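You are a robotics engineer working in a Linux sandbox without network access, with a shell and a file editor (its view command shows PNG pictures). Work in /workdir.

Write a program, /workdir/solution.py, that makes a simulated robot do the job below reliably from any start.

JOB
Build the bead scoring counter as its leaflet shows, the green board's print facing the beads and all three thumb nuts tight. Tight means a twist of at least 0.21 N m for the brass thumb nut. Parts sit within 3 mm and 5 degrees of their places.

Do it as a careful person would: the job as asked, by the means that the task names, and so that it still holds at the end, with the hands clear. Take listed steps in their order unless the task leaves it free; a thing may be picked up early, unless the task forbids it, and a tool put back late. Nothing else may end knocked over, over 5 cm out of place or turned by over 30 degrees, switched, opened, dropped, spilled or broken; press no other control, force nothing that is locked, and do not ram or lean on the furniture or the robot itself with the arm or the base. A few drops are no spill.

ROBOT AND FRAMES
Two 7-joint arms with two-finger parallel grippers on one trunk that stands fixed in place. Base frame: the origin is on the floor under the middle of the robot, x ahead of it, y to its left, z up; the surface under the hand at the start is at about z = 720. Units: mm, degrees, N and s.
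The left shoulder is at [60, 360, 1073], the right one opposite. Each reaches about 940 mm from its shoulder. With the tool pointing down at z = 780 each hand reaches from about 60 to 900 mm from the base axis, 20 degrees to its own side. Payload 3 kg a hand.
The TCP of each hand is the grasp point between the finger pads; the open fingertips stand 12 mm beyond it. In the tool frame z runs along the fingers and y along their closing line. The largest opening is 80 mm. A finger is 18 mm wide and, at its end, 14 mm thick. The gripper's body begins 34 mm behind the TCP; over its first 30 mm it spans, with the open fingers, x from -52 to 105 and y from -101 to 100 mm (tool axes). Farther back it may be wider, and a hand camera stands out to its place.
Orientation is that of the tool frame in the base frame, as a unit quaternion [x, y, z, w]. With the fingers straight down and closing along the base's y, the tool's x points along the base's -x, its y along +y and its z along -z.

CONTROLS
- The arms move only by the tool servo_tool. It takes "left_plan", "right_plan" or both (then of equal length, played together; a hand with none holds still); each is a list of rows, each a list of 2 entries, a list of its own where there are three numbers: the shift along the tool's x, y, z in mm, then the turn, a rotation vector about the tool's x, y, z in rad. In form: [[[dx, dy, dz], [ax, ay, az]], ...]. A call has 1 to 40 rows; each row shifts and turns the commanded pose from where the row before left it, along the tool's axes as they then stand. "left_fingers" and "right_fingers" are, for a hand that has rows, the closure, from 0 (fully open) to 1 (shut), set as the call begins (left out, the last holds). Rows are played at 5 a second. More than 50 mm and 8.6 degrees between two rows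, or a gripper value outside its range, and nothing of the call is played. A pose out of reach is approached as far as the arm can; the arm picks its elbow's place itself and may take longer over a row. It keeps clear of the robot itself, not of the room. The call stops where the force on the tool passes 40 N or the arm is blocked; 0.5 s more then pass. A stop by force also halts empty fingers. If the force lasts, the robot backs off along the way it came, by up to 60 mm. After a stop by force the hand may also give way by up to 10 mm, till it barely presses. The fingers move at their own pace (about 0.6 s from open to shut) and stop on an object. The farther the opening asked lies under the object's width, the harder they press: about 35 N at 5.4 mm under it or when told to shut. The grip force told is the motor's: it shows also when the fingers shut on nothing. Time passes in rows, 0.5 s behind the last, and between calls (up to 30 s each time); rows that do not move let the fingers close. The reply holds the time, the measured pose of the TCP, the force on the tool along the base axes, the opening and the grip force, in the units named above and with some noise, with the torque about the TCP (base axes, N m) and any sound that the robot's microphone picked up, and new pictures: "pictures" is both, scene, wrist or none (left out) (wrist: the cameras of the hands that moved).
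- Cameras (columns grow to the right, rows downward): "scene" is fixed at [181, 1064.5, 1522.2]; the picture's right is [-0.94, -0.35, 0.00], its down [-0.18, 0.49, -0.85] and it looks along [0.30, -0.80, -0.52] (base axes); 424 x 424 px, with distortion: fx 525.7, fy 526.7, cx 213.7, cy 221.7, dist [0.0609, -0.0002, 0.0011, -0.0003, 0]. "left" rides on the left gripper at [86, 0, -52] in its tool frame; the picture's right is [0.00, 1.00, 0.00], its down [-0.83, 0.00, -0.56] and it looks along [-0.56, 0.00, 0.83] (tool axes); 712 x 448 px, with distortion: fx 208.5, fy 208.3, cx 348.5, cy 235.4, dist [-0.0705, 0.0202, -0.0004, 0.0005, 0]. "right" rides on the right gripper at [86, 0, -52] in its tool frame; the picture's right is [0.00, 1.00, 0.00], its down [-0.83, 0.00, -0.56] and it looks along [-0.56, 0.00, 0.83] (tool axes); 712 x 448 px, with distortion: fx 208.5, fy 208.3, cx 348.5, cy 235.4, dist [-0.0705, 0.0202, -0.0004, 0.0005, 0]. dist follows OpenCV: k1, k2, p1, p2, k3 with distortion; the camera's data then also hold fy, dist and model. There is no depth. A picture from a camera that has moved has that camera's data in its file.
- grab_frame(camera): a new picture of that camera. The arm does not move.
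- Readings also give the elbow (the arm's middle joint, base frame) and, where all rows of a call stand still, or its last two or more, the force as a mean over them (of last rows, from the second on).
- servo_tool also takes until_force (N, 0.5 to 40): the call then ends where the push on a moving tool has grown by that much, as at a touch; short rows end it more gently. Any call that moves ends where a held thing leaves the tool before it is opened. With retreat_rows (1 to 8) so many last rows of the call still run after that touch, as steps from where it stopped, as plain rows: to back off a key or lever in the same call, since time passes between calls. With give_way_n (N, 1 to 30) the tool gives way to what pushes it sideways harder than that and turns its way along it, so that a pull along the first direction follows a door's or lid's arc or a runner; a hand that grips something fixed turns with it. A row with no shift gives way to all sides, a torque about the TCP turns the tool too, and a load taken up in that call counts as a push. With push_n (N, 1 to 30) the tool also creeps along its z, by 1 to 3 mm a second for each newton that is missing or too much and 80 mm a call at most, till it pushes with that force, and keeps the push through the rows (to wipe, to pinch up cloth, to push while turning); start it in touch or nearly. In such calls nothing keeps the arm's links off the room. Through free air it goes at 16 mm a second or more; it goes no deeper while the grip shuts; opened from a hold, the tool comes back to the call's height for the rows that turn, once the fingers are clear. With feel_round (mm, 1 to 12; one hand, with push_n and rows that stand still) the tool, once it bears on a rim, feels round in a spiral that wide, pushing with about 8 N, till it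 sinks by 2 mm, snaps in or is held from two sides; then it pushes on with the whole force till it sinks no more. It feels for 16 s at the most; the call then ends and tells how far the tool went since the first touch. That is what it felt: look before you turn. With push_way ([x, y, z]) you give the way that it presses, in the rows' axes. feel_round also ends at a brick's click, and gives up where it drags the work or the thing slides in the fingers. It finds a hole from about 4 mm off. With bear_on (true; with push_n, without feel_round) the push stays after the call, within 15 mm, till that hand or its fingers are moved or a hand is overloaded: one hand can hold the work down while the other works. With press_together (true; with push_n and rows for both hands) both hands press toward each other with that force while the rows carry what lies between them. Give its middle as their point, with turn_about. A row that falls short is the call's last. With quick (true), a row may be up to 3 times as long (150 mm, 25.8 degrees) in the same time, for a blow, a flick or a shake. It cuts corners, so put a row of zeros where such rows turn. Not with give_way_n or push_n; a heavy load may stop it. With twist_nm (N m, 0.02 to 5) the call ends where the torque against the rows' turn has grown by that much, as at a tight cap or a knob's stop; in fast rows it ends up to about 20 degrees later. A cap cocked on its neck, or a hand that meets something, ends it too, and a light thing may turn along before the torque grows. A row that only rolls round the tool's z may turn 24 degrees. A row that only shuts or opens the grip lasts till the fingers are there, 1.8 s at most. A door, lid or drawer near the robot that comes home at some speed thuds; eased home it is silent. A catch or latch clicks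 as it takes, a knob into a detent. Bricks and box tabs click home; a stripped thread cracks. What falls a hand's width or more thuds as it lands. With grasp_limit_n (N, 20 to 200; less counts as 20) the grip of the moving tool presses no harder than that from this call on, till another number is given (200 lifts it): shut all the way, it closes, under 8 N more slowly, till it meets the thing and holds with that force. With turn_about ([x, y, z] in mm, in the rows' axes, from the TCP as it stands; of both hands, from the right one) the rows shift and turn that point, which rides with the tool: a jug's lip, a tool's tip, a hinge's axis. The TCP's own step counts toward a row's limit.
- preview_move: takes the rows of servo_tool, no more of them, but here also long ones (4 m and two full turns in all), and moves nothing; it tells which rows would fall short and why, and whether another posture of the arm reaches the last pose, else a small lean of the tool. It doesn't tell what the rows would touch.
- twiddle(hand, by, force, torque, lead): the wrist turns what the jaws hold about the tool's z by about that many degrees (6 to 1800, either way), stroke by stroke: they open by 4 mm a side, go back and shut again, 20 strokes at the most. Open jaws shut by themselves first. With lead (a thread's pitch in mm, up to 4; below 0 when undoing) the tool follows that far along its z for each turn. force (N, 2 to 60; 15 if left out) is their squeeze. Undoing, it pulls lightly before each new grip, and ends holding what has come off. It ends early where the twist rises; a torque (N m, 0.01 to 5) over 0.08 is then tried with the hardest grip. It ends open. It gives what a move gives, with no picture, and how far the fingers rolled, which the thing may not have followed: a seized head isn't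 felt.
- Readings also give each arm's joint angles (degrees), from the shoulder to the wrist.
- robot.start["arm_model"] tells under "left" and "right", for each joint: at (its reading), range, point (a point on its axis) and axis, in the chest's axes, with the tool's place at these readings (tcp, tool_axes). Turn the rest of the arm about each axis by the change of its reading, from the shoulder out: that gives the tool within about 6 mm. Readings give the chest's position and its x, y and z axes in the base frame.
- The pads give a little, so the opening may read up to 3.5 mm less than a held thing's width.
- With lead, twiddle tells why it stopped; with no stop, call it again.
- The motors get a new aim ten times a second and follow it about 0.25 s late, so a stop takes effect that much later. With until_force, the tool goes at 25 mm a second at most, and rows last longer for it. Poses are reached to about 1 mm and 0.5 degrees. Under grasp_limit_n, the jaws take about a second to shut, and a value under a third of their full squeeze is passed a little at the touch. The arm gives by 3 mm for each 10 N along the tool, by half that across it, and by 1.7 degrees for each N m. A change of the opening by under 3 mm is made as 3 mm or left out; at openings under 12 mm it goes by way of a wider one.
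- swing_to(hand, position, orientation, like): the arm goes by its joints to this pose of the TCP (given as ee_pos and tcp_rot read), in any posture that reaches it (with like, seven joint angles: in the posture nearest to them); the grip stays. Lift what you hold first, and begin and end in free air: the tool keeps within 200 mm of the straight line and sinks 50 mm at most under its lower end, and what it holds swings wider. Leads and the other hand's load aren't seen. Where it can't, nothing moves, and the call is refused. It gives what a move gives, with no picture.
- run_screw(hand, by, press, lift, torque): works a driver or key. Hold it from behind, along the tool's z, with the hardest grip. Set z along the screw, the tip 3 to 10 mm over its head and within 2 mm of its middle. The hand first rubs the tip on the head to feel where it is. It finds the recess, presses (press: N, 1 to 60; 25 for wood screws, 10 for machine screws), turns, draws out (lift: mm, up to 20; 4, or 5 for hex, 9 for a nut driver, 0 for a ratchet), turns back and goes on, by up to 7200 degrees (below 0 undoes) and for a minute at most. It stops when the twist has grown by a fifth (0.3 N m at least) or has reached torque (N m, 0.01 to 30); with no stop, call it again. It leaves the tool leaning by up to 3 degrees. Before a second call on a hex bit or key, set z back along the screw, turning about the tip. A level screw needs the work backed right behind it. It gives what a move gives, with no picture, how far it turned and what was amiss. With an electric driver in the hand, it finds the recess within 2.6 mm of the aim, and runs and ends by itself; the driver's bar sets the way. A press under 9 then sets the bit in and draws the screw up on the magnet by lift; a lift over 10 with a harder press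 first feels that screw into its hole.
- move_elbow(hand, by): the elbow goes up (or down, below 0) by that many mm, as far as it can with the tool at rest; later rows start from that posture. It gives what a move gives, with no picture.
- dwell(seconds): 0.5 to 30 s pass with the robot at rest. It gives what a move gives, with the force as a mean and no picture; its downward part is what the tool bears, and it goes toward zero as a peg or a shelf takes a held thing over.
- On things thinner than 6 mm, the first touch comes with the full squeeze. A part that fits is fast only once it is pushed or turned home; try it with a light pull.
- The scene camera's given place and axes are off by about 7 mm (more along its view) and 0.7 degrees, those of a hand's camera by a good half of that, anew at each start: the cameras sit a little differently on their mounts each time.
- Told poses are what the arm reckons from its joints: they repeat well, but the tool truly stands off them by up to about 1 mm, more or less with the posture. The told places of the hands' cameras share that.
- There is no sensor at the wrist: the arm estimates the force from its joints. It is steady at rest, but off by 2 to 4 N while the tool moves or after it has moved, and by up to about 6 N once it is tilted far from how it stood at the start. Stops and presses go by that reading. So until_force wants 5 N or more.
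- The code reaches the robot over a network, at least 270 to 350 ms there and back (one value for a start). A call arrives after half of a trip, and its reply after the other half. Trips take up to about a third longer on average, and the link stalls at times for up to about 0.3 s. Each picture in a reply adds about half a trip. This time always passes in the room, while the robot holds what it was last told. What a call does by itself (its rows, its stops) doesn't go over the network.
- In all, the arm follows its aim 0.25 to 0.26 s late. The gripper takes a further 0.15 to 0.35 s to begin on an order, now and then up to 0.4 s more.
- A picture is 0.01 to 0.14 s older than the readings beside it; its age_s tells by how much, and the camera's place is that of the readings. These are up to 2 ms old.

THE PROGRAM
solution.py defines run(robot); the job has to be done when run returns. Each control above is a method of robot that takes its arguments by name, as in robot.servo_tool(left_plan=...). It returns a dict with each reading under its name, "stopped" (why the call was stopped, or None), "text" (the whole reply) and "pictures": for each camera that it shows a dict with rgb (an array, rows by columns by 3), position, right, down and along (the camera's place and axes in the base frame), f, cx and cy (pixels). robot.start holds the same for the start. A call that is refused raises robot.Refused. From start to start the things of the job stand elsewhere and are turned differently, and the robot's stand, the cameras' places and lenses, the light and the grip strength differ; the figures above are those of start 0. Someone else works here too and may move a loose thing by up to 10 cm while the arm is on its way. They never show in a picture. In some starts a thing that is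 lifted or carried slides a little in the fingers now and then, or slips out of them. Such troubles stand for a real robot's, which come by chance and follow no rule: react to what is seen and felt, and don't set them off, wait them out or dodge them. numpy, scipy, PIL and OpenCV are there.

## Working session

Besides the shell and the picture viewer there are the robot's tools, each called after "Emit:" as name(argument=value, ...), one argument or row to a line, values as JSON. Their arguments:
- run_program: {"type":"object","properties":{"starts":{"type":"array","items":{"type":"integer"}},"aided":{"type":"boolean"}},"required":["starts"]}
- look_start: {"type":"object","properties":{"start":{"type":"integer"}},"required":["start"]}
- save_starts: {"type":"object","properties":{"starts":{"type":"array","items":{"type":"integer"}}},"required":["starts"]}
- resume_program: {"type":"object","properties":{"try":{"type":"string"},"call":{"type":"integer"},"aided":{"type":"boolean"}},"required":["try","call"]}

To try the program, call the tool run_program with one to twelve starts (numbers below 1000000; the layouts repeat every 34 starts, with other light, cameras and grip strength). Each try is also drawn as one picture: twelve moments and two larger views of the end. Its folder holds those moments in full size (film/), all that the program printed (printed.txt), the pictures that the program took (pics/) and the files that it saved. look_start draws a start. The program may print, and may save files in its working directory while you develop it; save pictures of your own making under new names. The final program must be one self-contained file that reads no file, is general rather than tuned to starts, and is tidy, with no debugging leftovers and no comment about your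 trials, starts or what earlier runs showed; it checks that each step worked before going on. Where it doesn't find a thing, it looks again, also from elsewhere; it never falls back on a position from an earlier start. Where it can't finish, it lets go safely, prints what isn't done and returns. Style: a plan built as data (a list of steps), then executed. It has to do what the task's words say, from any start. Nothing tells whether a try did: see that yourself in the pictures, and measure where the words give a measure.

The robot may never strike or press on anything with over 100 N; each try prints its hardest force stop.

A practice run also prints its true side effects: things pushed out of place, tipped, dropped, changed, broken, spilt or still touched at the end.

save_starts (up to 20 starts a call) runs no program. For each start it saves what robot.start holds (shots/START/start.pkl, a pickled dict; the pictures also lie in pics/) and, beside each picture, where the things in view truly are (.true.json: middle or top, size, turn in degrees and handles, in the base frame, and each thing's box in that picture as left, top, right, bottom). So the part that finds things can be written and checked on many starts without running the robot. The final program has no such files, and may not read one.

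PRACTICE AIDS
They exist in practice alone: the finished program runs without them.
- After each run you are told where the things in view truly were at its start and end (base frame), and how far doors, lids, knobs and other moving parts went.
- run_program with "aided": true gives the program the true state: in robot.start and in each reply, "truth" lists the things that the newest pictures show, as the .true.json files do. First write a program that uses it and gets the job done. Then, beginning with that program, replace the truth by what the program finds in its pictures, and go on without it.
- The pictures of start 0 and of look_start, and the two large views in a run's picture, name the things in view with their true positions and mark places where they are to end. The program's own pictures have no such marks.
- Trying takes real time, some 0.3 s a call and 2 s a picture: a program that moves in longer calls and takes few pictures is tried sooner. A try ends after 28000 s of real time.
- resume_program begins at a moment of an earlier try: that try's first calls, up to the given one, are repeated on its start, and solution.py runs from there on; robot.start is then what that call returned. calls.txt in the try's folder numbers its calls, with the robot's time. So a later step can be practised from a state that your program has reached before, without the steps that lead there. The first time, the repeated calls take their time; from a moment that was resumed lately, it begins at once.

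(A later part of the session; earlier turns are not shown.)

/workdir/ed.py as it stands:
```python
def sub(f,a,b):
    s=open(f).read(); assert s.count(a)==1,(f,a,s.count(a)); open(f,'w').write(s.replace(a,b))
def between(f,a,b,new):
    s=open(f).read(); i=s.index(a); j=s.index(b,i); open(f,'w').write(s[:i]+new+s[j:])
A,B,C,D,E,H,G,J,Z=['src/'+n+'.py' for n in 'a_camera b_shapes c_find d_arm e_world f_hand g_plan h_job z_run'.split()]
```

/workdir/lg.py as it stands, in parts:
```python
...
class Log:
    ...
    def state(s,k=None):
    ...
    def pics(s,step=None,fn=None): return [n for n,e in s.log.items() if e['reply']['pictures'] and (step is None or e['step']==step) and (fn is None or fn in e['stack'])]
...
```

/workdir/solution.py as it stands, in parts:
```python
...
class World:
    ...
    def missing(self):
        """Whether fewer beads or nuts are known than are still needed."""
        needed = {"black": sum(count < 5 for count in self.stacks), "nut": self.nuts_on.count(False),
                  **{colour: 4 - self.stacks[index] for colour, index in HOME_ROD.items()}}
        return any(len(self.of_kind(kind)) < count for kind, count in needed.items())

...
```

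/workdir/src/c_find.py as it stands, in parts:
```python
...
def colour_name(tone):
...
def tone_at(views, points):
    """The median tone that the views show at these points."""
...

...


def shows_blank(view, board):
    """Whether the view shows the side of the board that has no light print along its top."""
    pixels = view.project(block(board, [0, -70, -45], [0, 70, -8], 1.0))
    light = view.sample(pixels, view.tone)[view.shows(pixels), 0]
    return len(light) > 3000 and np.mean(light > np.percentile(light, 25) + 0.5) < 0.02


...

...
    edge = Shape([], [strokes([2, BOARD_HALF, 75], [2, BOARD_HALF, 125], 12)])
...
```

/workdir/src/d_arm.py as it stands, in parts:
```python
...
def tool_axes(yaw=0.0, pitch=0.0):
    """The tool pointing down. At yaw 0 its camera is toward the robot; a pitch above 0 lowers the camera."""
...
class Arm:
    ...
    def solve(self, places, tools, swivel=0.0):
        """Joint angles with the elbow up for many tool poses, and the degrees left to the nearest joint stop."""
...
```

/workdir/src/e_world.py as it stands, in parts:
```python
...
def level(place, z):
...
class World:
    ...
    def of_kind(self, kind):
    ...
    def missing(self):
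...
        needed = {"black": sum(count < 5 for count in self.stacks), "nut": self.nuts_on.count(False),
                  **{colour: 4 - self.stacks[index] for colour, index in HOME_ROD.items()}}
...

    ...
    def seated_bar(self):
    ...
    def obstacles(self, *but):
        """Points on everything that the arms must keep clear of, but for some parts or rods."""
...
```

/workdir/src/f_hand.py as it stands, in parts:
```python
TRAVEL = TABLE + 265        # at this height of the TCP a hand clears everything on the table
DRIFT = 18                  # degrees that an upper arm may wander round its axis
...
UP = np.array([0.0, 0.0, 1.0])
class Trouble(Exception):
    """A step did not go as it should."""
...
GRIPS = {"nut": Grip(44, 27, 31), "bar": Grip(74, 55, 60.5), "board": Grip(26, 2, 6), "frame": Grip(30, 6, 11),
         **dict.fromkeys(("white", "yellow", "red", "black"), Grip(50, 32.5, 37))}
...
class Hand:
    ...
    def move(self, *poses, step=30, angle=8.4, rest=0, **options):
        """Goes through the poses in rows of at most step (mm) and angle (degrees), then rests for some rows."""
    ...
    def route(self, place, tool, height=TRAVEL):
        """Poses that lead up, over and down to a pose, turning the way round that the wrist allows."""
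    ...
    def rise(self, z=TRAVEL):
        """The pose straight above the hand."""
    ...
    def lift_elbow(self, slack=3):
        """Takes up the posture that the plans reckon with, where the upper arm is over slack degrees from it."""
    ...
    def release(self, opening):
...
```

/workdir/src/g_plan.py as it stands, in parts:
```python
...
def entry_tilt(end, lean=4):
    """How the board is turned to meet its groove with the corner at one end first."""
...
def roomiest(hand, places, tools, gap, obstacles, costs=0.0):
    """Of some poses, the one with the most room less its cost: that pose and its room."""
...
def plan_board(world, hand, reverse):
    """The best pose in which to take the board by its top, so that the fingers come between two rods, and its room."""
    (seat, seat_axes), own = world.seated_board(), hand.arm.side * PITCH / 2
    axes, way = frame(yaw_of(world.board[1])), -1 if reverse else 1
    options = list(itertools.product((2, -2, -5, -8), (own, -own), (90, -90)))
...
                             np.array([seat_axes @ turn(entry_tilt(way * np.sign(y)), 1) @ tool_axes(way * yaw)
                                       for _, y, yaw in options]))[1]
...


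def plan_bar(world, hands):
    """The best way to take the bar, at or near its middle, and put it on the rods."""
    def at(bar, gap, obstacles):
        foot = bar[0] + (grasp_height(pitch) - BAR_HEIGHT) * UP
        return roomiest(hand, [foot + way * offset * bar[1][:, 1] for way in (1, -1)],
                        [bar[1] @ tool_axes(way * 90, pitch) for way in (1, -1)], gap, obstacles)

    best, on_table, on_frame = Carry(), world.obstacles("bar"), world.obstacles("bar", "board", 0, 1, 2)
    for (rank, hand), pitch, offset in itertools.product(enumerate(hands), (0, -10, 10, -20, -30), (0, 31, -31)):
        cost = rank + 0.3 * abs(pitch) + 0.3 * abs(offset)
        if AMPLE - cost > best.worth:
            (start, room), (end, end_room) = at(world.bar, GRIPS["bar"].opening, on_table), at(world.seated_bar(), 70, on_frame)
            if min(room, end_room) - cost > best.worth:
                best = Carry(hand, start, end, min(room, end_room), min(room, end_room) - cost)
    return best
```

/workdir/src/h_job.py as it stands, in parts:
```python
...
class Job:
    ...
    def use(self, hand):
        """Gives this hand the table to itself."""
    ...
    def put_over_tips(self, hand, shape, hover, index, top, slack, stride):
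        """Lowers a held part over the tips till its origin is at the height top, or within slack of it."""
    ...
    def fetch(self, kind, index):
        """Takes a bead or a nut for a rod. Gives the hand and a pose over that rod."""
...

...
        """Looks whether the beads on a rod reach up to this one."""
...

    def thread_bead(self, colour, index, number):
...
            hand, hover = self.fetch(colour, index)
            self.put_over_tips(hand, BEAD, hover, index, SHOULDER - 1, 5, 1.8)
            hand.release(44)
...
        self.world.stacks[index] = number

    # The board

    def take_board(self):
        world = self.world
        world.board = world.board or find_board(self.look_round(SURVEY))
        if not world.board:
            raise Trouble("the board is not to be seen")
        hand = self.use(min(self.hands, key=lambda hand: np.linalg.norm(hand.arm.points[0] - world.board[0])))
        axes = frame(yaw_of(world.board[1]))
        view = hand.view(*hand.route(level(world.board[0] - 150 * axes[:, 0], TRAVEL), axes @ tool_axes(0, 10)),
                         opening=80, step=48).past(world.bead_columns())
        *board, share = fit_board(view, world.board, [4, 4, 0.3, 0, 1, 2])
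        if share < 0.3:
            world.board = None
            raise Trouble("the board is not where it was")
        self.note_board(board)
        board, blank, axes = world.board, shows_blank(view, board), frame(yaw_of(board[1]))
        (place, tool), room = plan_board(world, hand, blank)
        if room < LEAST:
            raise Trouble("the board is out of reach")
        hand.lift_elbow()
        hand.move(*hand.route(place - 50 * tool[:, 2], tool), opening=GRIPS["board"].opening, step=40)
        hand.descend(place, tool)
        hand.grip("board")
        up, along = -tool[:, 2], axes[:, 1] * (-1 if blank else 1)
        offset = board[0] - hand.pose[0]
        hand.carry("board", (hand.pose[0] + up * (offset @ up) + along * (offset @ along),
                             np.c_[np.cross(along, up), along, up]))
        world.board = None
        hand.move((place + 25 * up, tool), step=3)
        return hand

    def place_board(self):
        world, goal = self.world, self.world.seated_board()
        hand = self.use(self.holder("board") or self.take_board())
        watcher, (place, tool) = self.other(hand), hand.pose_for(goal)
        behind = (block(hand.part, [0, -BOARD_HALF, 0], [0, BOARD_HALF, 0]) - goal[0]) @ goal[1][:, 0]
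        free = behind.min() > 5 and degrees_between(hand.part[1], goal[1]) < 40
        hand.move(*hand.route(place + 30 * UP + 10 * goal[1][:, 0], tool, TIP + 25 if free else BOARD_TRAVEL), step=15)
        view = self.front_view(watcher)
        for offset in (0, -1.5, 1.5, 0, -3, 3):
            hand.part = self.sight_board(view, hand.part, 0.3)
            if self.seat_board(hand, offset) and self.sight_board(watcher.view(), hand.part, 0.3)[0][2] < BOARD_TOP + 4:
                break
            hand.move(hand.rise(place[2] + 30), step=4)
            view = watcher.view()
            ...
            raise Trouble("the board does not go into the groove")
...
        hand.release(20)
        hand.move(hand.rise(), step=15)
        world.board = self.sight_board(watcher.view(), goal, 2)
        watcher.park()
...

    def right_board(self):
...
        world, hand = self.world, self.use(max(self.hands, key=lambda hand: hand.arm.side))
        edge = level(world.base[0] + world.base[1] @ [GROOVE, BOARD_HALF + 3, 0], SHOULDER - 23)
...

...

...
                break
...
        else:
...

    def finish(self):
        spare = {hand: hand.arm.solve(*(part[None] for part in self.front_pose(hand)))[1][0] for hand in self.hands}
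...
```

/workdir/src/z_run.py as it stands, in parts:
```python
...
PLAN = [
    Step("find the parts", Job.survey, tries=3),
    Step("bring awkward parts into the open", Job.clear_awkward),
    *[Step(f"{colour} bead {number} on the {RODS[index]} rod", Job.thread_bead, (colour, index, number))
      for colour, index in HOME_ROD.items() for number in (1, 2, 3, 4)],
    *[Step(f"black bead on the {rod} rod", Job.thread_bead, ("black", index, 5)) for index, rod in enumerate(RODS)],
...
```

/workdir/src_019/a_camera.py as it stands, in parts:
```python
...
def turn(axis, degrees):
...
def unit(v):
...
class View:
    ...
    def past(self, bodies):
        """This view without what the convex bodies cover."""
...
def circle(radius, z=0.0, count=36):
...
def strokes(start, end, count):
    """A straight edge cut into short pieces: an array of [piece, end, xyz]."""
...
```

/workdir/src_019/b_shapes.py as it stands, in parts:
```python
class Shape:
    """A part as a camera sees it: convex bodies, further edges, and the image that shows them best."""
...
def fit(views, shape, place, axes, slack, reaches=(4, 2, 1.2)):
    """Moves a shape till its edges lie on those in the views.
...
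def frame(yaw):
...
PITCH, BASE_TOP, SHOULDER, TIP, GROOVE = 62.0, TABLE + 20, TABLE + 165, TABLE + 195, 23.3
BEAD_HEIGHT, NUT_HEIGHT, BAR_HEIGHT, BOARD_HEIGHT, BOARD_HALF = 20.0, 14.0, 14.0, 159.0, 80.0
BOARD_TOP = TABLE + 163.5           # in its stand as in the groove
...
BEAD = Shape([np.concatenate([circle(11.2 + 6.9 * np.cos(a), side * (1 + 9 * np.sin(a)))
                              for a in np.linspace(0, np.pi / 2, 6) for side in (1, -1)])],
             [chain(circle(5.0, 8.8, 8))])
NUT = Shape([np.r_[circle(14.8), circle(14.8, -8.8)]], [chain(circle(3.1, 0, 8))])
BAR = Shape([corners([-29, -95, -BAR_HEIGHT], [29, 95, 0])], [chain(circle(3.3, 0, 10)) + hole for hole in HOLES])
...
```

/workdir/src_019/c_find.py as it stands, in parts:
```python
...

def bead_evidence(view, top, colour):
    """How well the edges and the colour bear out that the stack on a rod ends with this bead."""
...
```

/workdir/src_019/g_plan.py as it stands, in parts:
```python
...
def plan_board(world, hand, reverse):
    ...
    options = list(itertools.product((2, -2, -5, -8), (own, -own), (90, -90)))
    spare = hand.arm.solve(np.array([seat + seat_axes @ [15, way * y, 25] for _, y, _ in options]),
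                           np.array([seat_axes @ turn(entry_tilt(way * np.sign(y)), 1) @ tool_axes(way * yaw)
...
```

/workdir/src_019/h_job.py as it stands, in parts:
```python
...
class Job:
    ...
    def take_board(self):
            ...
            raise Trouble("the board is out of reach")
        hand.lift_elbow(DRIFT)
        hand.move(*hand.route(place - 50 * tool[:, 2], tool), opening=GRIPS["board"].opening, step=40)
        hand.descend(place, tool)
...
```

```bash
cd /workdir && python - <<'E'
from ed import *
between(C,'def bead_evidence(','def shows_blank','''def tops_stack(view, centre, colour):
    """Whether a bead shows on its rod by its outline or its colour, where the bead under it cannot."""
    rod = level(centre, BASE_TOP) + np.r_[circle(5.5), circle(5.5, TIP - BASE_TOP)]
    view = view.past([centre - [0, 0, BEAD_HEIGHT - 2] + 1.05 * BEAD.bodies[0], rod])
    light, red, yellow = tone_at([view], centre + np.r_[circle(10, 9), circle(13, 8)])
    coloured = {"white": light > 0.02 and red < -0.08, "yellow": light > -0.3 and yellow > 0.25,
                "red": red > 0.6, "black": light < -0.8}[colour]
    return fit([view], BEAD, centre, np.eye(3), [1, 1, 0.3, 0, 0, 0], (2.5, 1.5))[2] > (0.15 if coloured else 0.45)


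''')
s=open(C).read();i=s.index('def board_lean(');open(C,'w').write(s[:i]+'''def board_lean(view, bar):
    """By how many degrees the board under the bar leans away from the rods, as its left edge shows; or None."""
    middle = fit([view], BAR, *bar, [2, 2, 2, 0.5, 0.5, 0.5])[0]
    foot = level(middle + GROOVE * bar[1][:, 0], BOARD_TOP - BOARD_HEIGHT)
    edge = Shape([], [strokes([2, BOARD_HALF, 75], [2, BOARD_HALF, 125], 12)])
    _, axes, share = fit([view], edge, foot, bar[1], [0, 0, 0, 0, 3, 0], (10, 5, 2, 1.2))
    return np.degrees(axes[:, 2] @ bar[1][:, 0]) if share > 0.6 else None
''')
sub(E,'''        """Whether fewer beads or nuts are known than are still needed."""''','''        """The kinds of bead or nut of which fewer are known than are still needed."""''')
sub(E,'''        return any(len(self.of_kind(kind)) < count for kind, count in needed.items())''','''        return [kind for kind, count in needed.items() if len(self.of_kind(kind)) < count]''')
between(J,'    def shows_bead(','    # The board','''    def shows_bead(self, hand, colour, index, number):
        """Looks whether the beads on a rod reach up to this one."""
        centre = self.world.rod(index, BASE_TOP + BEAD_HEIGHT * (number - 0.5))
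        return any(tops_stack(hand.view(*hand.route(level(centre - shift, TRAVEL), tool_axes()), step=48), centre, colour)
                   for shift in ([90, 0, 0], [130, -40 * hand.arm.side, 0]))

    def thread_bead(self, colour, index, number):
        """Puts a bead on its rod, unless one that has slipped from the fingers is there already."""
        if not (colour in self.world.missing() and self.shows_bead(self.hands[0], colour, index, number)):
            hand, hover = self.fetch(colour, index)
            self.put_over_tips(hand, BEAD, hover, index, SHOULDER - 1, 5, 1.8)
            hand.release(44)
            if not self.shows_bead(hand, colour, index, number):
                raise Trouble("the bead is not on the rod")
        self.world.stacks[index] = number

''')
sub(J,'''        hand.lift_elbow(DRIFT)
        hand.move(*hand.route(place - 50 * tool[:, 2], tool)''','''        hand.lift_elbow()
        hand.move(*hand.route(place - 50 * tool[:, 2], tool)''')
sub(J,'''        hand.release(20)
        hand.move(hand.rise(), step=15)
''','''        world.board = goal
        hand.release(20)
        hand.move(hand.rise(), step=15)
''')
between(G,'''    spare = hand.arm.solve(np.array([seat''','def plan_bar','''    places = np.array([world.board[0] + UP + y * axes[:, 1] for _, y, _ in options])
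    tools = np.array([axes @ turn([0, 1, 0], lean) @ tool_axes(yaw) for lean, _, yaw in options])
    on_the_way = hand.arm.solve(places + (TRAVEL - BOARD_TOP) * UP, tools)[1]
    at_seat = hand.arm.solve(np.array([seat + seat_axes @ [15, way * y, 25] for _, y, _ in options]),
                             np.array([seat_axes @ turn(entry_tilt(way * np.sign(y)), 1) @ tool_axes(way * yaw)
                                       for _, y, yaw in options]))[1]
    return roomiest(hand, places, tools, GRIPS["board"].opening, world.obstacles("board"),
                    0.3 * np.arange(len(options)) + 2 * np.maximum(12 - np.minimum(on_the_way + 4, at_seat), 0))


''')
between(J,'    def right_board(self):','    def finish(self):','''    def right_board(self):
        """The board has play in its groove. The fingers lean it back, then ease it forward to just past upright."""
        world, hand = self.world, self.use(max(self.hands, key=lambda hand: hand.arm.side))
        edge = level(world.base[0] + world.base[1] @ [GROOVE, BOARD_HALF + 3, 0], SHOULDER - 23)
        tool, stop = world.base[1] @ tool_axes(90, -80), 1.5

        def beside(x, away=0):
            return edge + x * world.base[1][:, 0] - away * tool[:, 2], tool

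        view = hand.view(*hand.route(*beside(-35, 40)), opening=26, step=30)
        for allowed in np.linspace(1.3, 2.2, 10):       # one degree puts the board's middle 1.3 mm out
            lean = board_lean(view, world.seated_bar())
            if lean is None or abs(lean) < allowed:
                break
            stop -= 0.6 * (lean > 0)
            hand.move(beside(0, 40), step=15)
            hand.move(beside(0), step=5, until_force=8)
            hand.move(beside(hand.gap / 2 + 3.5), beside(9 - hand.gap / 2), step=3)
            hand.move(beside(stop - hand.gap / 2), step=1, rest=1)
            view = hand.view(beside(0), beside(0, 40), beside(-35, 40), step=8)
        else:
            raise Trouble("the board leans")
        if lean is None:
            raise Trouble("the edge of the board is not to be seen")

''')
E
cat > t39.py <<'E'
from lg import *
bad=0;N=0
for s in (1,3,5,6,7,8,16,19):
    L=Log(f'020_start{s}');w,_=L.state()
    for k in range(2,17):
        col,i,num=PLAN[k].arguments;v=L.view(L.pics(k,'shows_bead')[-1])
        top=lambda m,i=i:w.rod(i,BASE_TOP+BEAD_HEIGHT*(m-.5))
        if not tops_stack(v,top(num),col): print('FN',s,col,num)
        if num<5 and tops_stack(v,top(num+1),col if num<4 else 'black'): print('FP',s,col,num+1)
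        if num==1 and i<2 and tops_stack(v,top(1,i+1),('yellow','red')[i]): print('FP1',s,i+1)
print('front views')
for s in (1,3,5,6,7,8,19):
    L=Log(f'020_start{s}');w,_=L.state()
    for n in L.pics(24)[1::2]:
        v=L.view(n);out=[]
        for i in range(3):
            for m in range(1,6):
                c=w.rod(i,BASE_TOP+20*(m-.5));d=unit(level(v.place-c,0));pts=c+np.array([frame(a)@d*17.5+[0,0,z] for a in range(-40,41,10) for z in (-2,1)])
                t=tone_at([v],pts);out.append(t)
        out=np.array(out).reshape(3,5,3);print(s,''.join(colour_name(t)[0] for t in out.reshape(-1,3)),'w',out[0,:4].min(0),out[0,:4].max(0),'y',out[1,:4].min(0),out[1,:4].max(0),'r',out[2,:4].min(0),'b',out[:,4].max(0))
        print('     nuts',*[(r[0]-w.rod(i,913),round(r[2],2)) for i in range(3) for r in [fit([v],NUT,w.rod(i,913),np.eye(3),[.3,1,2,0,0,0])]], 'bar',[(r[0]-w.seated_bar()[0],round(r[2],2)) for r in [fit([v],BAR,*w.seated_bar(),[.5,1,2,.5,0,0])]])
E
python t39.py; python t24.py 2>&1 | cut -c1-170 | tail -14
```

```text
front views
1 yyyyyyyyyyrrrry w [-0.55  0.02  0.03] [-0.11  0.04  0.11] y [-0.66  0.24  1.57] [-0.36  0.28  1.9 ] r [-1.77  1.49 -0.1 ] b [-2.01  0.24  0.22]
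     nuts (array([0., 0., 0.]), 0.0) (array([0., 0., 0.]), 0.0) (array([0., 0., 0.]), 0.0) bar [(array([-0.  , -0.52,  0.87]), 0.65)]
1 yyyybyyyybrrrrb w [-0.54  0.02  0.02] [-0.14  0.06  0.11] y [-0.65  0.23  1.4 ] [-0.26  0.26  1.85] r [-1.75  1.62 -0.29] b [-2.    0.2   0.03]
     nuts (array([0., 0., 0.]), 0.0) (array([0., 0., 0.]), 0.0) (array([0., 0., 0.]), 0.0) bar [(array([ 0.02, -0.15,  0.09]), 0.89)]
3 yyyybyyyybrrrrb w [-0.3  -0.05 -0.09] [ 0.03 -0.03 -0.04] y [-0.52  0.19  1.27] [-0.17  0.24  1.82] r [-1.69  1.55 -0.34] b [-1.94  0.2   0.02]
     nuts (array([0., 0., 0.]), 0.0) (array([0., 0., 0.]), 0.0) (array([0., 0., 0.]), 0.0) bar [(array([-0.03, -0.77,  0.64]), 0.86)]
3 yyyybyyyyyrrrrb w [-0.3  -0.05 -0.07] [ 0.   -0.01 -0.03] y [-0.57  0.22  1.49] [-0.21  0.25  1.92] r [-1.68  1.52 -0.17] b [-1.9   0.27  0.18]
     nuts (array([0., 0., 0.]), 0.0) (array([0., 0., 0.]), 0.0) (array([0., 0., 0.]), 0.0) bar [(array([-0.02, -0.33,  1.06]), 0.83)]
5 yyyyyyyyyyrrrry w [-0.26  0.04  0.07] [-0.08  0.06  0.1 ] y [-0.56  0.28  1.83] [-0.22  0.31  2.21] r [-1.6   1.55  0.13] b [-1.77  0.27  0.35]
     nuts (array([0., 0., 0.]), 0.0) (array([0., 0., 0.]), 0.0) (array([0., 0., 0.]), 0.0) bar [(array([ 0.16, -0.49, -0.22]), 0.8)]
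5 yyyyyyyyyyrrrry w [-0.24  0.03  0.07] [-0.06  0.05  0.1 ] y [-0.54  0.26  1.91] [-0.17  0.3   2.24] r [-1.58  1.55  0.13] b [-1.66  0.25  0.35]
     nuts (array([0., 0., 0.]), 0.0) (array([0., 0., 0.]), 0.0) (array([0., 0., 0.]), 0.0) bar [(array([0., 0., 0.]), 0.0)]
6 yyyyyyyyyyrrrry w [-0.53  0.06  0.06] [-0.15  0.06  0.11] y [-0.7   0.25  1.64] [-0.22  0.28  2.14] r [-1.77  1.61 -0.03] b [-1.89  0.21  0.3 ]
     nuts (array([0., 0., 0.]), 0.0) (array([0., 0., 0.]), 0.0) (array([0., 0., 0.]), 0.0) bar [(array([0., 0., 0.]), 0.0)]
6 yyyyyyyyyyrrrry w [-0.41  0.02  0.05] [-0.11  0.04  0.08] y [-0.52  0.24  1.79] [-0.2   0.26  2.14] r [-1.79  1.63 -0.07] b [-1.87  0.21  0.25]
     nuts (array([0., 0., 0.]), 0.0) (array([0., 0., 0.]), 0.0) (array([0., 0., 0.]), 0.0) bar [(array([-0.01,  0.13,  0.29]), 0.87)]
7 yyyyyyyyyyrrrry w [-0.68  0.08  0.11] [-0.19  0.09  0.22] y [-0.65  0.26  1.59] [-0.34  0.32  1.97] r [-1.75  1.64 -0.06] b [-1.86  0.28  0.34]
     nuts (array([0., 0., 0.]), 0.0) (array([0., 0., 0.]), 0.0) (array([0., 0., 0.]), 0.0) bar [(array([0., 0., 0.]), 0.0)]
7 yyyyyyyyyyrrrry w [-0.41  0.03  0.05] [-0.06  0.05  0.09] y [-0.52  0.23  1.9 ] [-0.2   0.27  2.12] r [-1.74  1.6  -0.11] b [-1.87  0.27  0.27]
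     nuts (array([0., 0., 0.]), 0.0) (array([0., 0., 0.]), 0.0) (array([0., 0., 0.]), 0.0) bar [(array([0.01, 0.38, 0.03]), 0.89)]
8 yyyybyyyybrrrrb w [-0.46  0.01 -0.02] [-0.15  0.04  0.05] y [-0.62  0.23  1.44] [-0.29  0.25  1.77] r [-1.81  1.55 -0.33] b [-1.96  0.24  0.07]
     nuts (array([ 0.01, -0.35, -1.04]), 0.67) (array([ 0.  ,  0.05, -1.56]), 0.58) (array([ 0.  ,  0.12, -1.59]), 0.58) bar [(array([ 0.15, -0.45,  0.54]), 0.74)]
8 yyyybyyyybrrrrb w [-0.45 -0.02 -0.05] [-0.08  0.    0.01] y [-0.54  0.23  1.62] [-0.2   0.24  1.9 ] r [-1.81  1.6  -0.27] b [-1.98  0.18  0.1 ]
     nuts (array([0., 0., 0.]), 0.0) (array([0., 0., 0.]), 0.0) (array([0., 0., 0.]), 0.0) bar [(array([ 0.  , -0.07,  0.19]), 0.75)]
19 yyyyyyyyyyrrrry w [-0.51  0.06  0.13] [-0.15  0.13  0.17] y [-0.61  0.3   1.89] [-0.28  0.31  2.17] r [-1.72  1.49  0.09] b [-1.83  0.28  0.43]
     nuts (array([ 0.  , -0.21,  0.19]), 0.71) (array([-0.  , -0.2 , -0.28]), 0.38) (array([-0.  , -0.06, -0.19]), 0.25) bar [(array([ 0.17, -0.04,  0.54]), 0.68)]
19 yyyyyyyyyyrrrry w [-0.31  0.02  0.04] [-0.05  0.06  0.07] y [-0.47  0.25  1.83] [-0.13  0.28  2.28] r [-1.63  1.63  0.03] b [-1.76  0.26  0.39]
     nuts (array([0., 0., 0.]), 0.0) (array([0., 0., 0.]), 0.0) (array([0., 0., 0.]), 0.0) bar [(array([ 0.04, -0.13,  0.26]), 0.8)]
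start 0 [650.  12. 740.] [ 772. -233.  884.] 2 [((array([-0.08,  2.  ,  0.  ]), np.float64(92.39556432686702)), array([  1., -31.,   1.]), 20)]
start 1 [ 600. -138.  740.] [ 765. -368.  884.] 12 [((array([-0.42,  1.95,  0.  ]), np.float64(102.18244635702673)), array([  7., -30.,   1.]), 20)]
start 2 [600. -38. 740.] [ 757. -280.  884.] -3 [((array([0.09, 2.  , 0.  ]), np.float64(87.29991039873255)), array([ -1., -31.,   1.]), 20)]
start 3 [600. -87. 740.] [ 770. -314.  884.] 11 [((array([-0.38,  1.96,  0.  ]), np.float64(101.04108395032239)), array([  6., -30.,   1.]), 20)]
start 5 [600. -88. 740.] [ 703. -328.  884.] 0 [((array([0.01, 2.  , 0.  ]), np.float64(89.72508108951408)), array([ -0., -31.,   1.]), 20)]
start 7 [700.  12. 740.] [ 861. -217.  884.] 17 [((array([ 2.34, -7.65,  0.  ]), np.float64(106.97266723994815)), array([  9., -30.,   1.]), 20)]
start 8 [600.  12. 740.] [ 735. -219.  884.] 10 [((array([-0.35,  1.97,  0.  ]), np.float64(100.02809453317971)), array([  5., -31.,   1.]), 20)]
start 12 [600.  12. 740.] [ 781. -141.  884.] 4 [((array([-0.15,  1.99,  0.  ]), np.float64(94.38185992987657)), array([  2., -31.,   1.]), 20)]
start 13 [600.  12. 740.] [ 748. -181.  884.] 14 [((array([-0.49,  1.94,  0.  ]), np.float64(104.23579493592766)), array([  8., -30.,   1.]), 20)]
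start 16 [700. -39. 740.] [ 844. -251.  884.] -12 [((array([0.4 , 1.96, 0.  ]), np.float64(78.43834935044984)), array([ -6., -30.,   1.]), 20)]
start 19 [ 650. -138.  740.] [ 792. -358.  884.] 18 [((array([-0.62,  1.9 ,  0.  ]), np.float64(108.18541114247647)), array([ 10., -29.,   1.]), 20)]
start 24 [650. -38. 740.] [ 824. -283.  884.] 6 [((array([-0.22,  1.99,  0.  ]), np.float64(96.35528197914623)), array([  3., -31.,   1.]), 20)]
```

```bash
cd /workdir && ls && wc -l src/*.py && cat mkdev.py
```

```text
add1.py
add2.py
ba0.py
cal.pkl
data.py
dev.py
devfoot.py
e1.py
e10.py
e11.py
e12.py
e13.py
e13b.py
e14.py
e2.py
e3.py
e4.py
e5.py
e6.py
e7.py
e8.py
e9.py
ed.py
fake.py
fk.py
found.pkl
geo.py
lg.py
m0r.npy
mk.sh
mkdev.py
mont.py
mounts.pkl
pics
pr.sh
probes.txt
runs
sh.py
shots
solution.py
src
src_018
src_019
start0
t1.py
t10.py
t11.py
t12.py
t13.py
t14.py
t15.py
t16.py
t17.py
t18.py
t19.py
t2.py
t20.py
t21.py
t22.py
t23.py
t24.py
t25.py
t26.py
t27.py
t28.py
t29.py
t3.py
t30.py
t31.py
t32.py
t33.py
t34.py
t35.py
t36.py
t37.py
t38.py
t39.py
t4.py
t5.py
t6.py
t7.py
t8.py
t9.py
v
xlib.py
  231 src/a_camera.py
   97 src/b_shapes.py
  228 src/c_find.py
  119 src/d_arm.py
  108 src/e_world.py
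  219 src/f_hand.py
  151 src/g_plan.py
  520 src/h_job.py
   47 src/z_run.py
 1720 total
import sys,glob,pickle,base64
s=''.join(open(f).read() for f in sorted(glob.glob('src/*.py')));foot=open('devfoot.py').read()
for a in sys.argv[1:]:
    if a.startswith('skip='): foot=foot.replace('SKIP = ()','SKIP = '+a[5:])
    elif a.startswith('add='): foot+=open(a[4:]).read()
    else:
        run,k=a.split(':');d=pickle.load(open(glob.glob(f'runs/{run}*/log.pkl')[0],'rb'));n,blob=d['states'][int(k)]
        foot=foot.replace('RESUME = None','RESUME = '+repr((int(k),base64.b64encode(blob),base64.b64encode(pickle.dumps(d['start'])))));print('resume at call',n)
open('solution.py','w').write(s+foot);compile(s+foot,'solution.py','exec')
```

```bash
cd /workdir && cat src/a_camera.py src/b_shapes.py
```

```text
import contextlib
import copy
import functools
import itertools
from dataclasses import dataclass

import cv2
import numpy as np
from scipy import ndimage
from scipy.optimize import least_squares
from scipy.spatial import ConvexHull, KDTree
from scipy.spatial.transform import Rotation

TABLE = 720.0
AREA = (220, 1010, -600, 460)         # the part of the table that is searched: x0, x1, y0, y1


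def turn(axis, degrees):
    return Rotation.from_rotvec(np.radians(degrees) * np.asarray(axis, float)).as_matrix()


def unit(v):
    return v / np.linalg.norm(v, axis=-1, keepdims=True)


def tool_pose(reply, hand):
    return (np.array(reply[hand + "_ee_pos"], float),
            Rotation.from_quat(reply[hand + "_tcp_rot"]).as_matrix())


def table_tone(rgb):
    """Lightness, redness and yellowness of each pixel, relative to the bare wooden table near it."""
    r, g, b = np.log(rgb + 8).transpose(2, 0, 1)
    tone = np.dstack([(r + g) / 2, r - g, g - b])
    wood = (r > 4.2) & (r - g > 0.1) & (r - g < 0.5) & (g - b > 0.15) & (g - b < 0.8)
    usual = np.median(tone[120:][wood[120:]], 0) if wood[120:].any() else np.median(tone, (0, 1))
    near = usual
    for slack in ([0.7, 0.1, 0.2], [0.4, 0.06, 0.12]):
        bare = (np.abs(tone - near) < slack).all(2).astype(np.float32)
        small = cv2.resize(np.dstack([(tone - usual) * bare[..., None], bare]), None, fx=0.125, fy=0.125,
                           interpolation=cv2.INTER_AREA)
        small = cv2.resize(cv2.GaussianBlur(small, None, 3), tone.shape[1::-1])
        near = usual + small[..., :3] / (small[..., 3:] + 0.02)
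    return (tone - near).astype(np.float32)


class View:
    """A picture of a hand camera, with the pose of the camera and of the tool."""

    def __init__(self, reply, hand, mount=np.zeros(6)):
        data = reply["pictures"][hand]
        self.hand = hand
        self.rgb = np.asarray(data["rgb"], np.float32)
        self.tone = table_tone(self.rgb)
        self.tcp, self.tool = tool_pose(reply, hand)
        self.gap = reply[hand + "_finger_gap"]
        self.focal = np.array([data["f"], data.get("fy", data["f"])])
        self.centre = np.array([data["cx"], data["cy"]])
        self.dist = np.array(data.get("dist", np.zeros(5)), float)
        self.told = (np.array(data["position"], float),
                     np.array([data["right"], data["down"], data["along"]], float).T)
        self.remount(mount)
        self.open = np.zeros(self.rgb.shape[:2], np.uint8)
        self.open[2:-2, 2:-2] = 1
        half = self.gap / 2
        pad = corners([-9.5, half, -6.5], [9.5, half + 15, 9.5])
        link = np.r_[corners([-10, half + 7, -6], [10, half + 16, -6]),
                     corners([-14, half + 18, -34], [14, half + 48, -34])]
        palm = corners([-25, -160, -60], [25, 160, -26])
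        self.cover([self.tcp + part @ self.tool.T for part in (pad, link, pad * [1, -1, 1], link * [1, -1, 1], palm)])

    def remount(self, mount):
        """Corrects the told camera pose by a shift (mm) and a turn (degrees) in its own axes."""
        place, axes = self.told
        self.place = place + axes @ mount[:3]
        self.axes = axes @ turn(mount[3:], 1)

    def cover(self, bodies):
        self.open = self.open.copy()
        for body in bodies:
            if ((body - self.place) @ self.axes[:, 2]).max() > 1:
                cv2.fillPoly(self.open, [np.round(self.project(silhouette(self, body)[:, 0])).astype(np.int32)], 0)

    def past(self, bodies):
        """This view without what the convex bodies cover."""
        other = copy.copy(self)
        other.cover(bodies)
        return other

    def shows(self, pixels):
        """Which pixels lie in the picture and are not covered."""
        return self.sample(pixels, self.open, cv2.INTER_NEAREST) > 0

    def project(self, points):
        q = (np.asarray(points) - self.place) @ self.axes
        depth = np.maximum(q[..., 2], 1e-3)
        x, y = np.clip(q[..., 0] / depth, -4, 4), np.clip(q[..., 1] / depth, -4, 4)
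        k1, k2, p1, p2, k3 = self.dist
        r = x * x + y * y
        g = 1 + r * (k1 + r * (k2 + r * k3))
        return self.centre + self.focal * np.stack([x * g + 2 * p1 * x * y + p2 * (r + 2 * x * x),
                                                    y * g + 2 * p2 * x * y + p1 * (r + 2 * y * y)], -1)

    def ray(self, pixels):
        pixels = np.asarray(pixels, float)
        matrix = np.eye(3)
        matrix[[0, 1], [0, 1]], matrix[:2, 2] = self.focal, self.centre
        flat = cv2.undistortPointsIter(pixels.reshape(-1, 1, 2), matrix, self.dist, None, None,
                                       (3, 50, 1e-9)).reshape(-1, 2)
        return unit(np.c_[flat, np.ones(len(flat))] @ self.axes.T).reshape(pixels.shape[:-1] + (3,))

    def on_level(self, pixels, z):
        d = self.ray(pixels)
        return self.place + d * ((z - self.place[2]) / d[..., 2])[..., None]

    def sample(self, pixels, image=None, how=cv2.INTER_LINEAR):
        pixels = np.asarray(pixels, np.float32)
        grid = pixels if pixels.ndim == 3 else pixels.reshape(-1, 1, 2)
        image = self.rgb if image is None else image
        return cv2.remap(image, grid, None, how).reshape(pixels.shape[:-1] + image.shape[2:])


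def corners(low, high):
    return np.array(list(itertools.product(*zip(low, high))), float)


def circle(radius, z=0.0, count=36):
    angle = np.linspace(0, 2 * np.pi, count + 1)
    return np.c_[radius * np.cos(angle), radius * np.sin(angle), np.full(count + 1, float(z))]


def chain(points):
    return np.stack([points[:-1], points[1:]], 1)


def silhouette(view, points, step=4.0):
    """The outline of the convex body that the points span, in pieces of about step pixels."""
    q = (points - view.place) @ view.axes
    flat = (q[:, :2] / np.maximum(q[:, 2:], 1)).astype(np.float32)
    order = cv2.convexHull(flat, returnPoints=False).ravel()
    order = np.r_[order, order[0]]
    run = np.r_[0, np.cumsum(np.linalg.norm(np.diff(flat[order], axis=0), axis=1))]
    at = np.linspace(0, run[-1], int(np.clip(run[-1] * view.focal[0] / step, 16, 200)))
    return chain(np.stack([np.interp(at, run, column) for column in points[order].T], 1))


def level_grid(area, z, step):
    x, y = np.meshgrid(np.arange(area[0], area[1], step), np.arange(area[2], area[3], step), indexing="ij")
    return np.stack([x, y, np.full(x.shape, float(z))], -1)


def match_features(views):
    """Pairs of rays (in camera axes) that show the same spot of the table in two views."""
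    sift, grid, found = cv2.SIFT_create(1500, contrastThreshold=0.012), level_grid(AREA, TABLE + 5, 1.25), []
    for view in views:
        grey = view.sample(view.project(grid), view.rgb.mean(2), cv2.INTER_CUBIC)
        keys, codes = sift.detectAndCompute(np.clip(grey, 0, 255).astype(np.uint8), None)
        spots = grid[0, 0] + 1.25 * np.array([(k.pt[1], k.pt[0], 0) for k in keys])
        found.append((spots, unit(spots - view.place) @ view.axes, codes))
    pairs = []
    for i, j in itertools.combinations(range(len(views)), 2):
        if np.linalg.norm(views[i].place - views[j].place) < 40:
            continue
        for best, second in cv2.BFMatcher().knnMatch(found[i][2], found[j][2], k=2):
            a, b = best.queryIdx, best.trainIdx
            if best.distance < 0.75 * second.distance and np.linalg.norm(found[i][0][a] - found[j][0][b]) < 25:
                pairs.append((i, j, found[i][1][a], found[j][1][b]))
    return [np.array(column) for column in zip(*pairs)]


def strokes(start, end, count):
    """A straight edge cut into short pieces: an array of [piece, end, xyz]."""
    return chain(np.linspace(start, end, count + 1))


def find_edges(view, image, pieces, reach, signed=False):
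    """The strongest step along each piece within reach (pixels) of it: pixels, normals and strengths.

    With signed, only a rise from the piece's left to its right counts."""
    ends, middle = view.project(pieces), view.project(pieces.mean(1))
    along = unit(ends[:, 1] - ends[:, 0] + 1e-9)
    normal = along[:, ::-1] * [-1, 1]
    offsets = np.arange(-reach - 1, reach + 1.01, 0.25)
    line = middle[:, None] + offsets[:, None] * normal[:, None]
    profiles = [np.atleast_3d(view.sample(line + k * along[:, None], image)) for k in (-1, 0, 1)]
    across = 4 * ndimage.gaussian_filter1d(sum(profiles) / 3, 2.5, axis=1, order=1, mode="nearest")
    aslant = ndimage.gaussian_filter1d((profiles[2] - profiles[0]) / 2, 2.5, axis=1, mode="nearest")
    step = np.maximum(across.mean(2), 0) if signed else np.linalg.norm(across, axis=2)
    clean = np.maximum(step - 1.3 * np.linalg.norm(aslant, axis=2), 0)
    rows = np.arange(len(pieces))
    best = 4 + (clean * np.exp(-0.4 * (offsets / reach) ** 2))[:, 4:-4].argmax(1)
    for _ in range(3):
        best = best + np.argmax([step[rows, best + k] for k in (-1, 0, 1)], 0) - 1
    before, peak, after = (step[rows, best + k] for k in (-1, 0, 1))
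    shift = offsets[best] + 0.125 * np.clip((after - before) / np.maximum(2 * peak - before - after, 1e-6), -2, 2)
    return middle + shift[:, None] * normal, normal, clean[rows, best]


def pad_edges(view):
    """The outer, lower and far edges of the fingers' dark pads."""
    half = view.gap / 2
    one = np.concatenate([strokes([9, half + 9.15, -4], [9, half + 9.15, 7], 4),
                          strokes([9, half + 7, 8.85], [9, half + 1, 8.85], 3),
                          strokes([-9, half + 1, -5.8], [-9, half + 6, -5.8], 2)])
    return view.tcp + np.concatenate([one, (one * [1, -1, 1])[:, ::-1]]) @ view.tool.T


def calibrate(views):
    """How the camera truly sits on the hand, from spots seen twice and from the finger pads."""
    first, second, rays_a, rays_b = match_features(views)
    view, bright = views[0], np.max([v.rgb for v in views], 0)

    def misfit(mount, pads=None):
        for v in views:
            v.remount(mount)
        places, axes = np.array([v.place for v in views]), np.array([v.axes for v in views])
        a, b = np.einsum("nij,nj->ni", axes[first], rays_a), np.einsum("nij,nj->ni", axes[second], rays_b)
        base = unit(places[second] - places[first])
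        skew = (np.cross(a, b) * base).sum(1) / np.sqrt((np.cross(a, base) ** 2 + np.cross(b, base) ** 2).sum(1))
        terms = [skew * view.focal[0], mount[:3] / 10]
        if pads is not None:
            terms += [((view.project(pad_edges(view).mean(1)) - pads[0]) * pads[1]).sum(1)] * 8
        return np.concatenate(terms)

    mount = least_squares(misfit, np.zeros(6), loss="cauchy", f_scale=0.3).x
    for reach in (5, 2):
        misfit(mount)
        pads = find_edges(view, bright, pad_edges(view), reach, True)
        mount = least_squares(misfit, mount, args=(pads,), loss="soft_l1" if reach > 2 else "cauchy", f_scale=0.3).x
    misfit(mount)
    return mount


class Shape:
    """A part as a camera sees it: convex bodies, further edges, and the image that shows them best."""

    def __init__(self, bodies, lines=(), image=lambda view: view.rgb):
        self.bodies, self.lines, self.image = bodies, list(lines), image

    def edges(self, view, place, axes):
        """The part's visible edges in its own frame."""
        outlines = [(silhouette(view, place + body @ axes.T) - place) @ axes for body in self.bodies]
        pieces = np.concatenate(self.lines + outlines)
        return pieces[view.shows(view.project(place + pieces.mean(1) @ axes.T))]


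def fit(views, shape, place, axes, slack, reaches=(4, 2, 1.2)):
    """Moves a shape till its edges lie on those in the views.

    slack tells how far it may shift along and turn about its own axes (mm, degrees).
    Gives the pose and the share of the edges that the pictures bear out."""
    slack = np.maximum(np.asarray(slack, float), 1e-3)
    place, axes, move = np.asarray(place, float), np.asarray(axes, float), np.zeros(6)
    images = [shape.image(view) for view in views]

    def pose(move):
        return place + axes @ move[:3], axes @ turn(move[3:], 1)

    def misfit(move):
        p, r = pose(move)
        return np.concatenate([((view.project(p + points @ r.T) - pixels) * normals).sum(1)
                               for view, points, pixels, normals, _ in seen])

    for reach in (*reaches, None):
        p, r = pose(move)
        seen = []
        for view, image in zip(views, images):
            pieces = shape.edges(view, p, r)
            if len(pieces) > 5:
                seen.append((view, pieces.mean(1), *find_edges(view, image, p + pieces @ r.T, reach or 3)))
        if not seen:
            return p, r, 0.0
        trust = np.clip(np.concatenate([entry[-1] for entry in seen]) / 4, 0, 1) ** 2
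        start, error = move, misfit(move)
        if reach is None:
            return p, r, float(np.mean((np.abs(error) < 0.8) * trust))
        slope = np.stack([(misfit(move + 0.05 * d) - error) / 0.05 for d in np.eye(6)], 1)
        for width in np.geomspace(reach, max(reach / 4, 0.5), 8):
            weight = trust / (1 + ((error + slope @ (move - start)) / width) ** 2) ** 2 / (1.5 * width) ** 2
            normal = slope.T @ (weight[:, None] * slope) + np.diag(slack ** -2)
            move = start - np.linalg.solve(normal, slope.T @ (weight * error) + start / slack ** 2)


def best_fit(views, shape, places, axes, slack, reaches=(4, 2, 1.2)):
    return max((fit(views, shape, place, axes, slack, reaches) for place in places), key=lambda result: result[2])


def frame(yaw):
    return turn([0, 0, 1], yaw)


def yaw_of(axes):
    return np.degrees(np.arctan2(axes[1, 0], axes[0, 0]))


def rectangle(half_x, half_y, z=0.0, x=0.0, step=8):
    ring = np.array([(1, 1), (-1, 1), (-1, -1), (1, -1), (1, 1)]) * [half_x, half_y] + [x, 0]
    return np.concatenate([strokes([*a, z], [*b, z], max(1, int(np.linalg.norm(b - a) / step)))
                           for a, b in zip(ring, ring[1:])])


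def greenness(view):
    """0 to 100: how much each pixel looks like the dark green board."""
    light, red, yellow = cv2.GaussianBlur(view.tone, None, 0.7).transpose(2, 0, 1)
    return (100 * np.clip((-red - 0.05) / 0.2, 0, 1) * np.clip((-light - 0.45) / 0.9, 0, 1)
            * np.clip((yellow + 0.7) / 0.3, 0, 1))


# Sizes in mm. The base, the bar and the board have their x across and their y along their length;
# the origin of each is the middle of its top. A nut's origin is the middle of its top, a bead's its centre.
PITCH, BASE_TOP, SHOULDER, TIP, GROOVE = 62.0, TABLE + 20, TABLE + 165, TABLE + 195, 23.3
BEAD_HEIGHT, NUT_HEIGHT, BAR_HEIGHT, BOARD_HEIGHT, BOARD_HALF = 20.0, 14.0, 14.0, 159.0, 80.0
BOARD_TOP = TABLE + 163.5           # in its stand as in the groove
HOLES = np.array([[0, PITCH, 0], [0, 0, 0], [0, -PITCH, 0]])
BEAD = Shape([np.concatenate([circle(11.2 + 6.9 * np.cos(a), side * (1 + 9 * np.sin(a)))
                              for a in np.linspace(0, np.pi / 2, 6) for side in (1, -1)])],
             [chain(circle(5.0, 8.8, 8))])
NUT = Shape([np.r_[circle(14.8), circle(14.8, -8.8)]], [chain(circle(3.1, 0, 8))])
BAR = Shape([corners([-29, -95, -BAR_HEIGHT], [29, 95, 0])], [chain(circle(3.3, 0, 10)) + hole for hole in HOLES])
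JIG = Shape([], [rectangle(43.5, 116, -8)])
FRAME = Shape([], [rectangle(29, 95), rectangle(2.2, 80.2, 0, GROOVE)]
              + [chain(circle(4.5, 0, 10)) + hole - [GROOVE, 0, 0] for hole in HOLES])
BASE = Shape([], JIG.lines + FRAME.lines)
TIPS = Shape([np.r_[circle(2.5, TIP - BASE_TOP), circle(2.5, SHOULDER - BASE_TOP)] + hole for hole in HOLES])
BOARD = Shape([corners([-2, -BOARD_HALF, -BOARD_HEIGHT + 12], [2, BOARD_HALF, 0])])
GREEN_BOARD = Shape(BOARD.bodies, image=greenness)
SLIDE = np.array([8, 8, 0, 0, 0, 0])
SLIDE_AND_TURN = np.array([8, 8, 0, 0, 0, 3])
```

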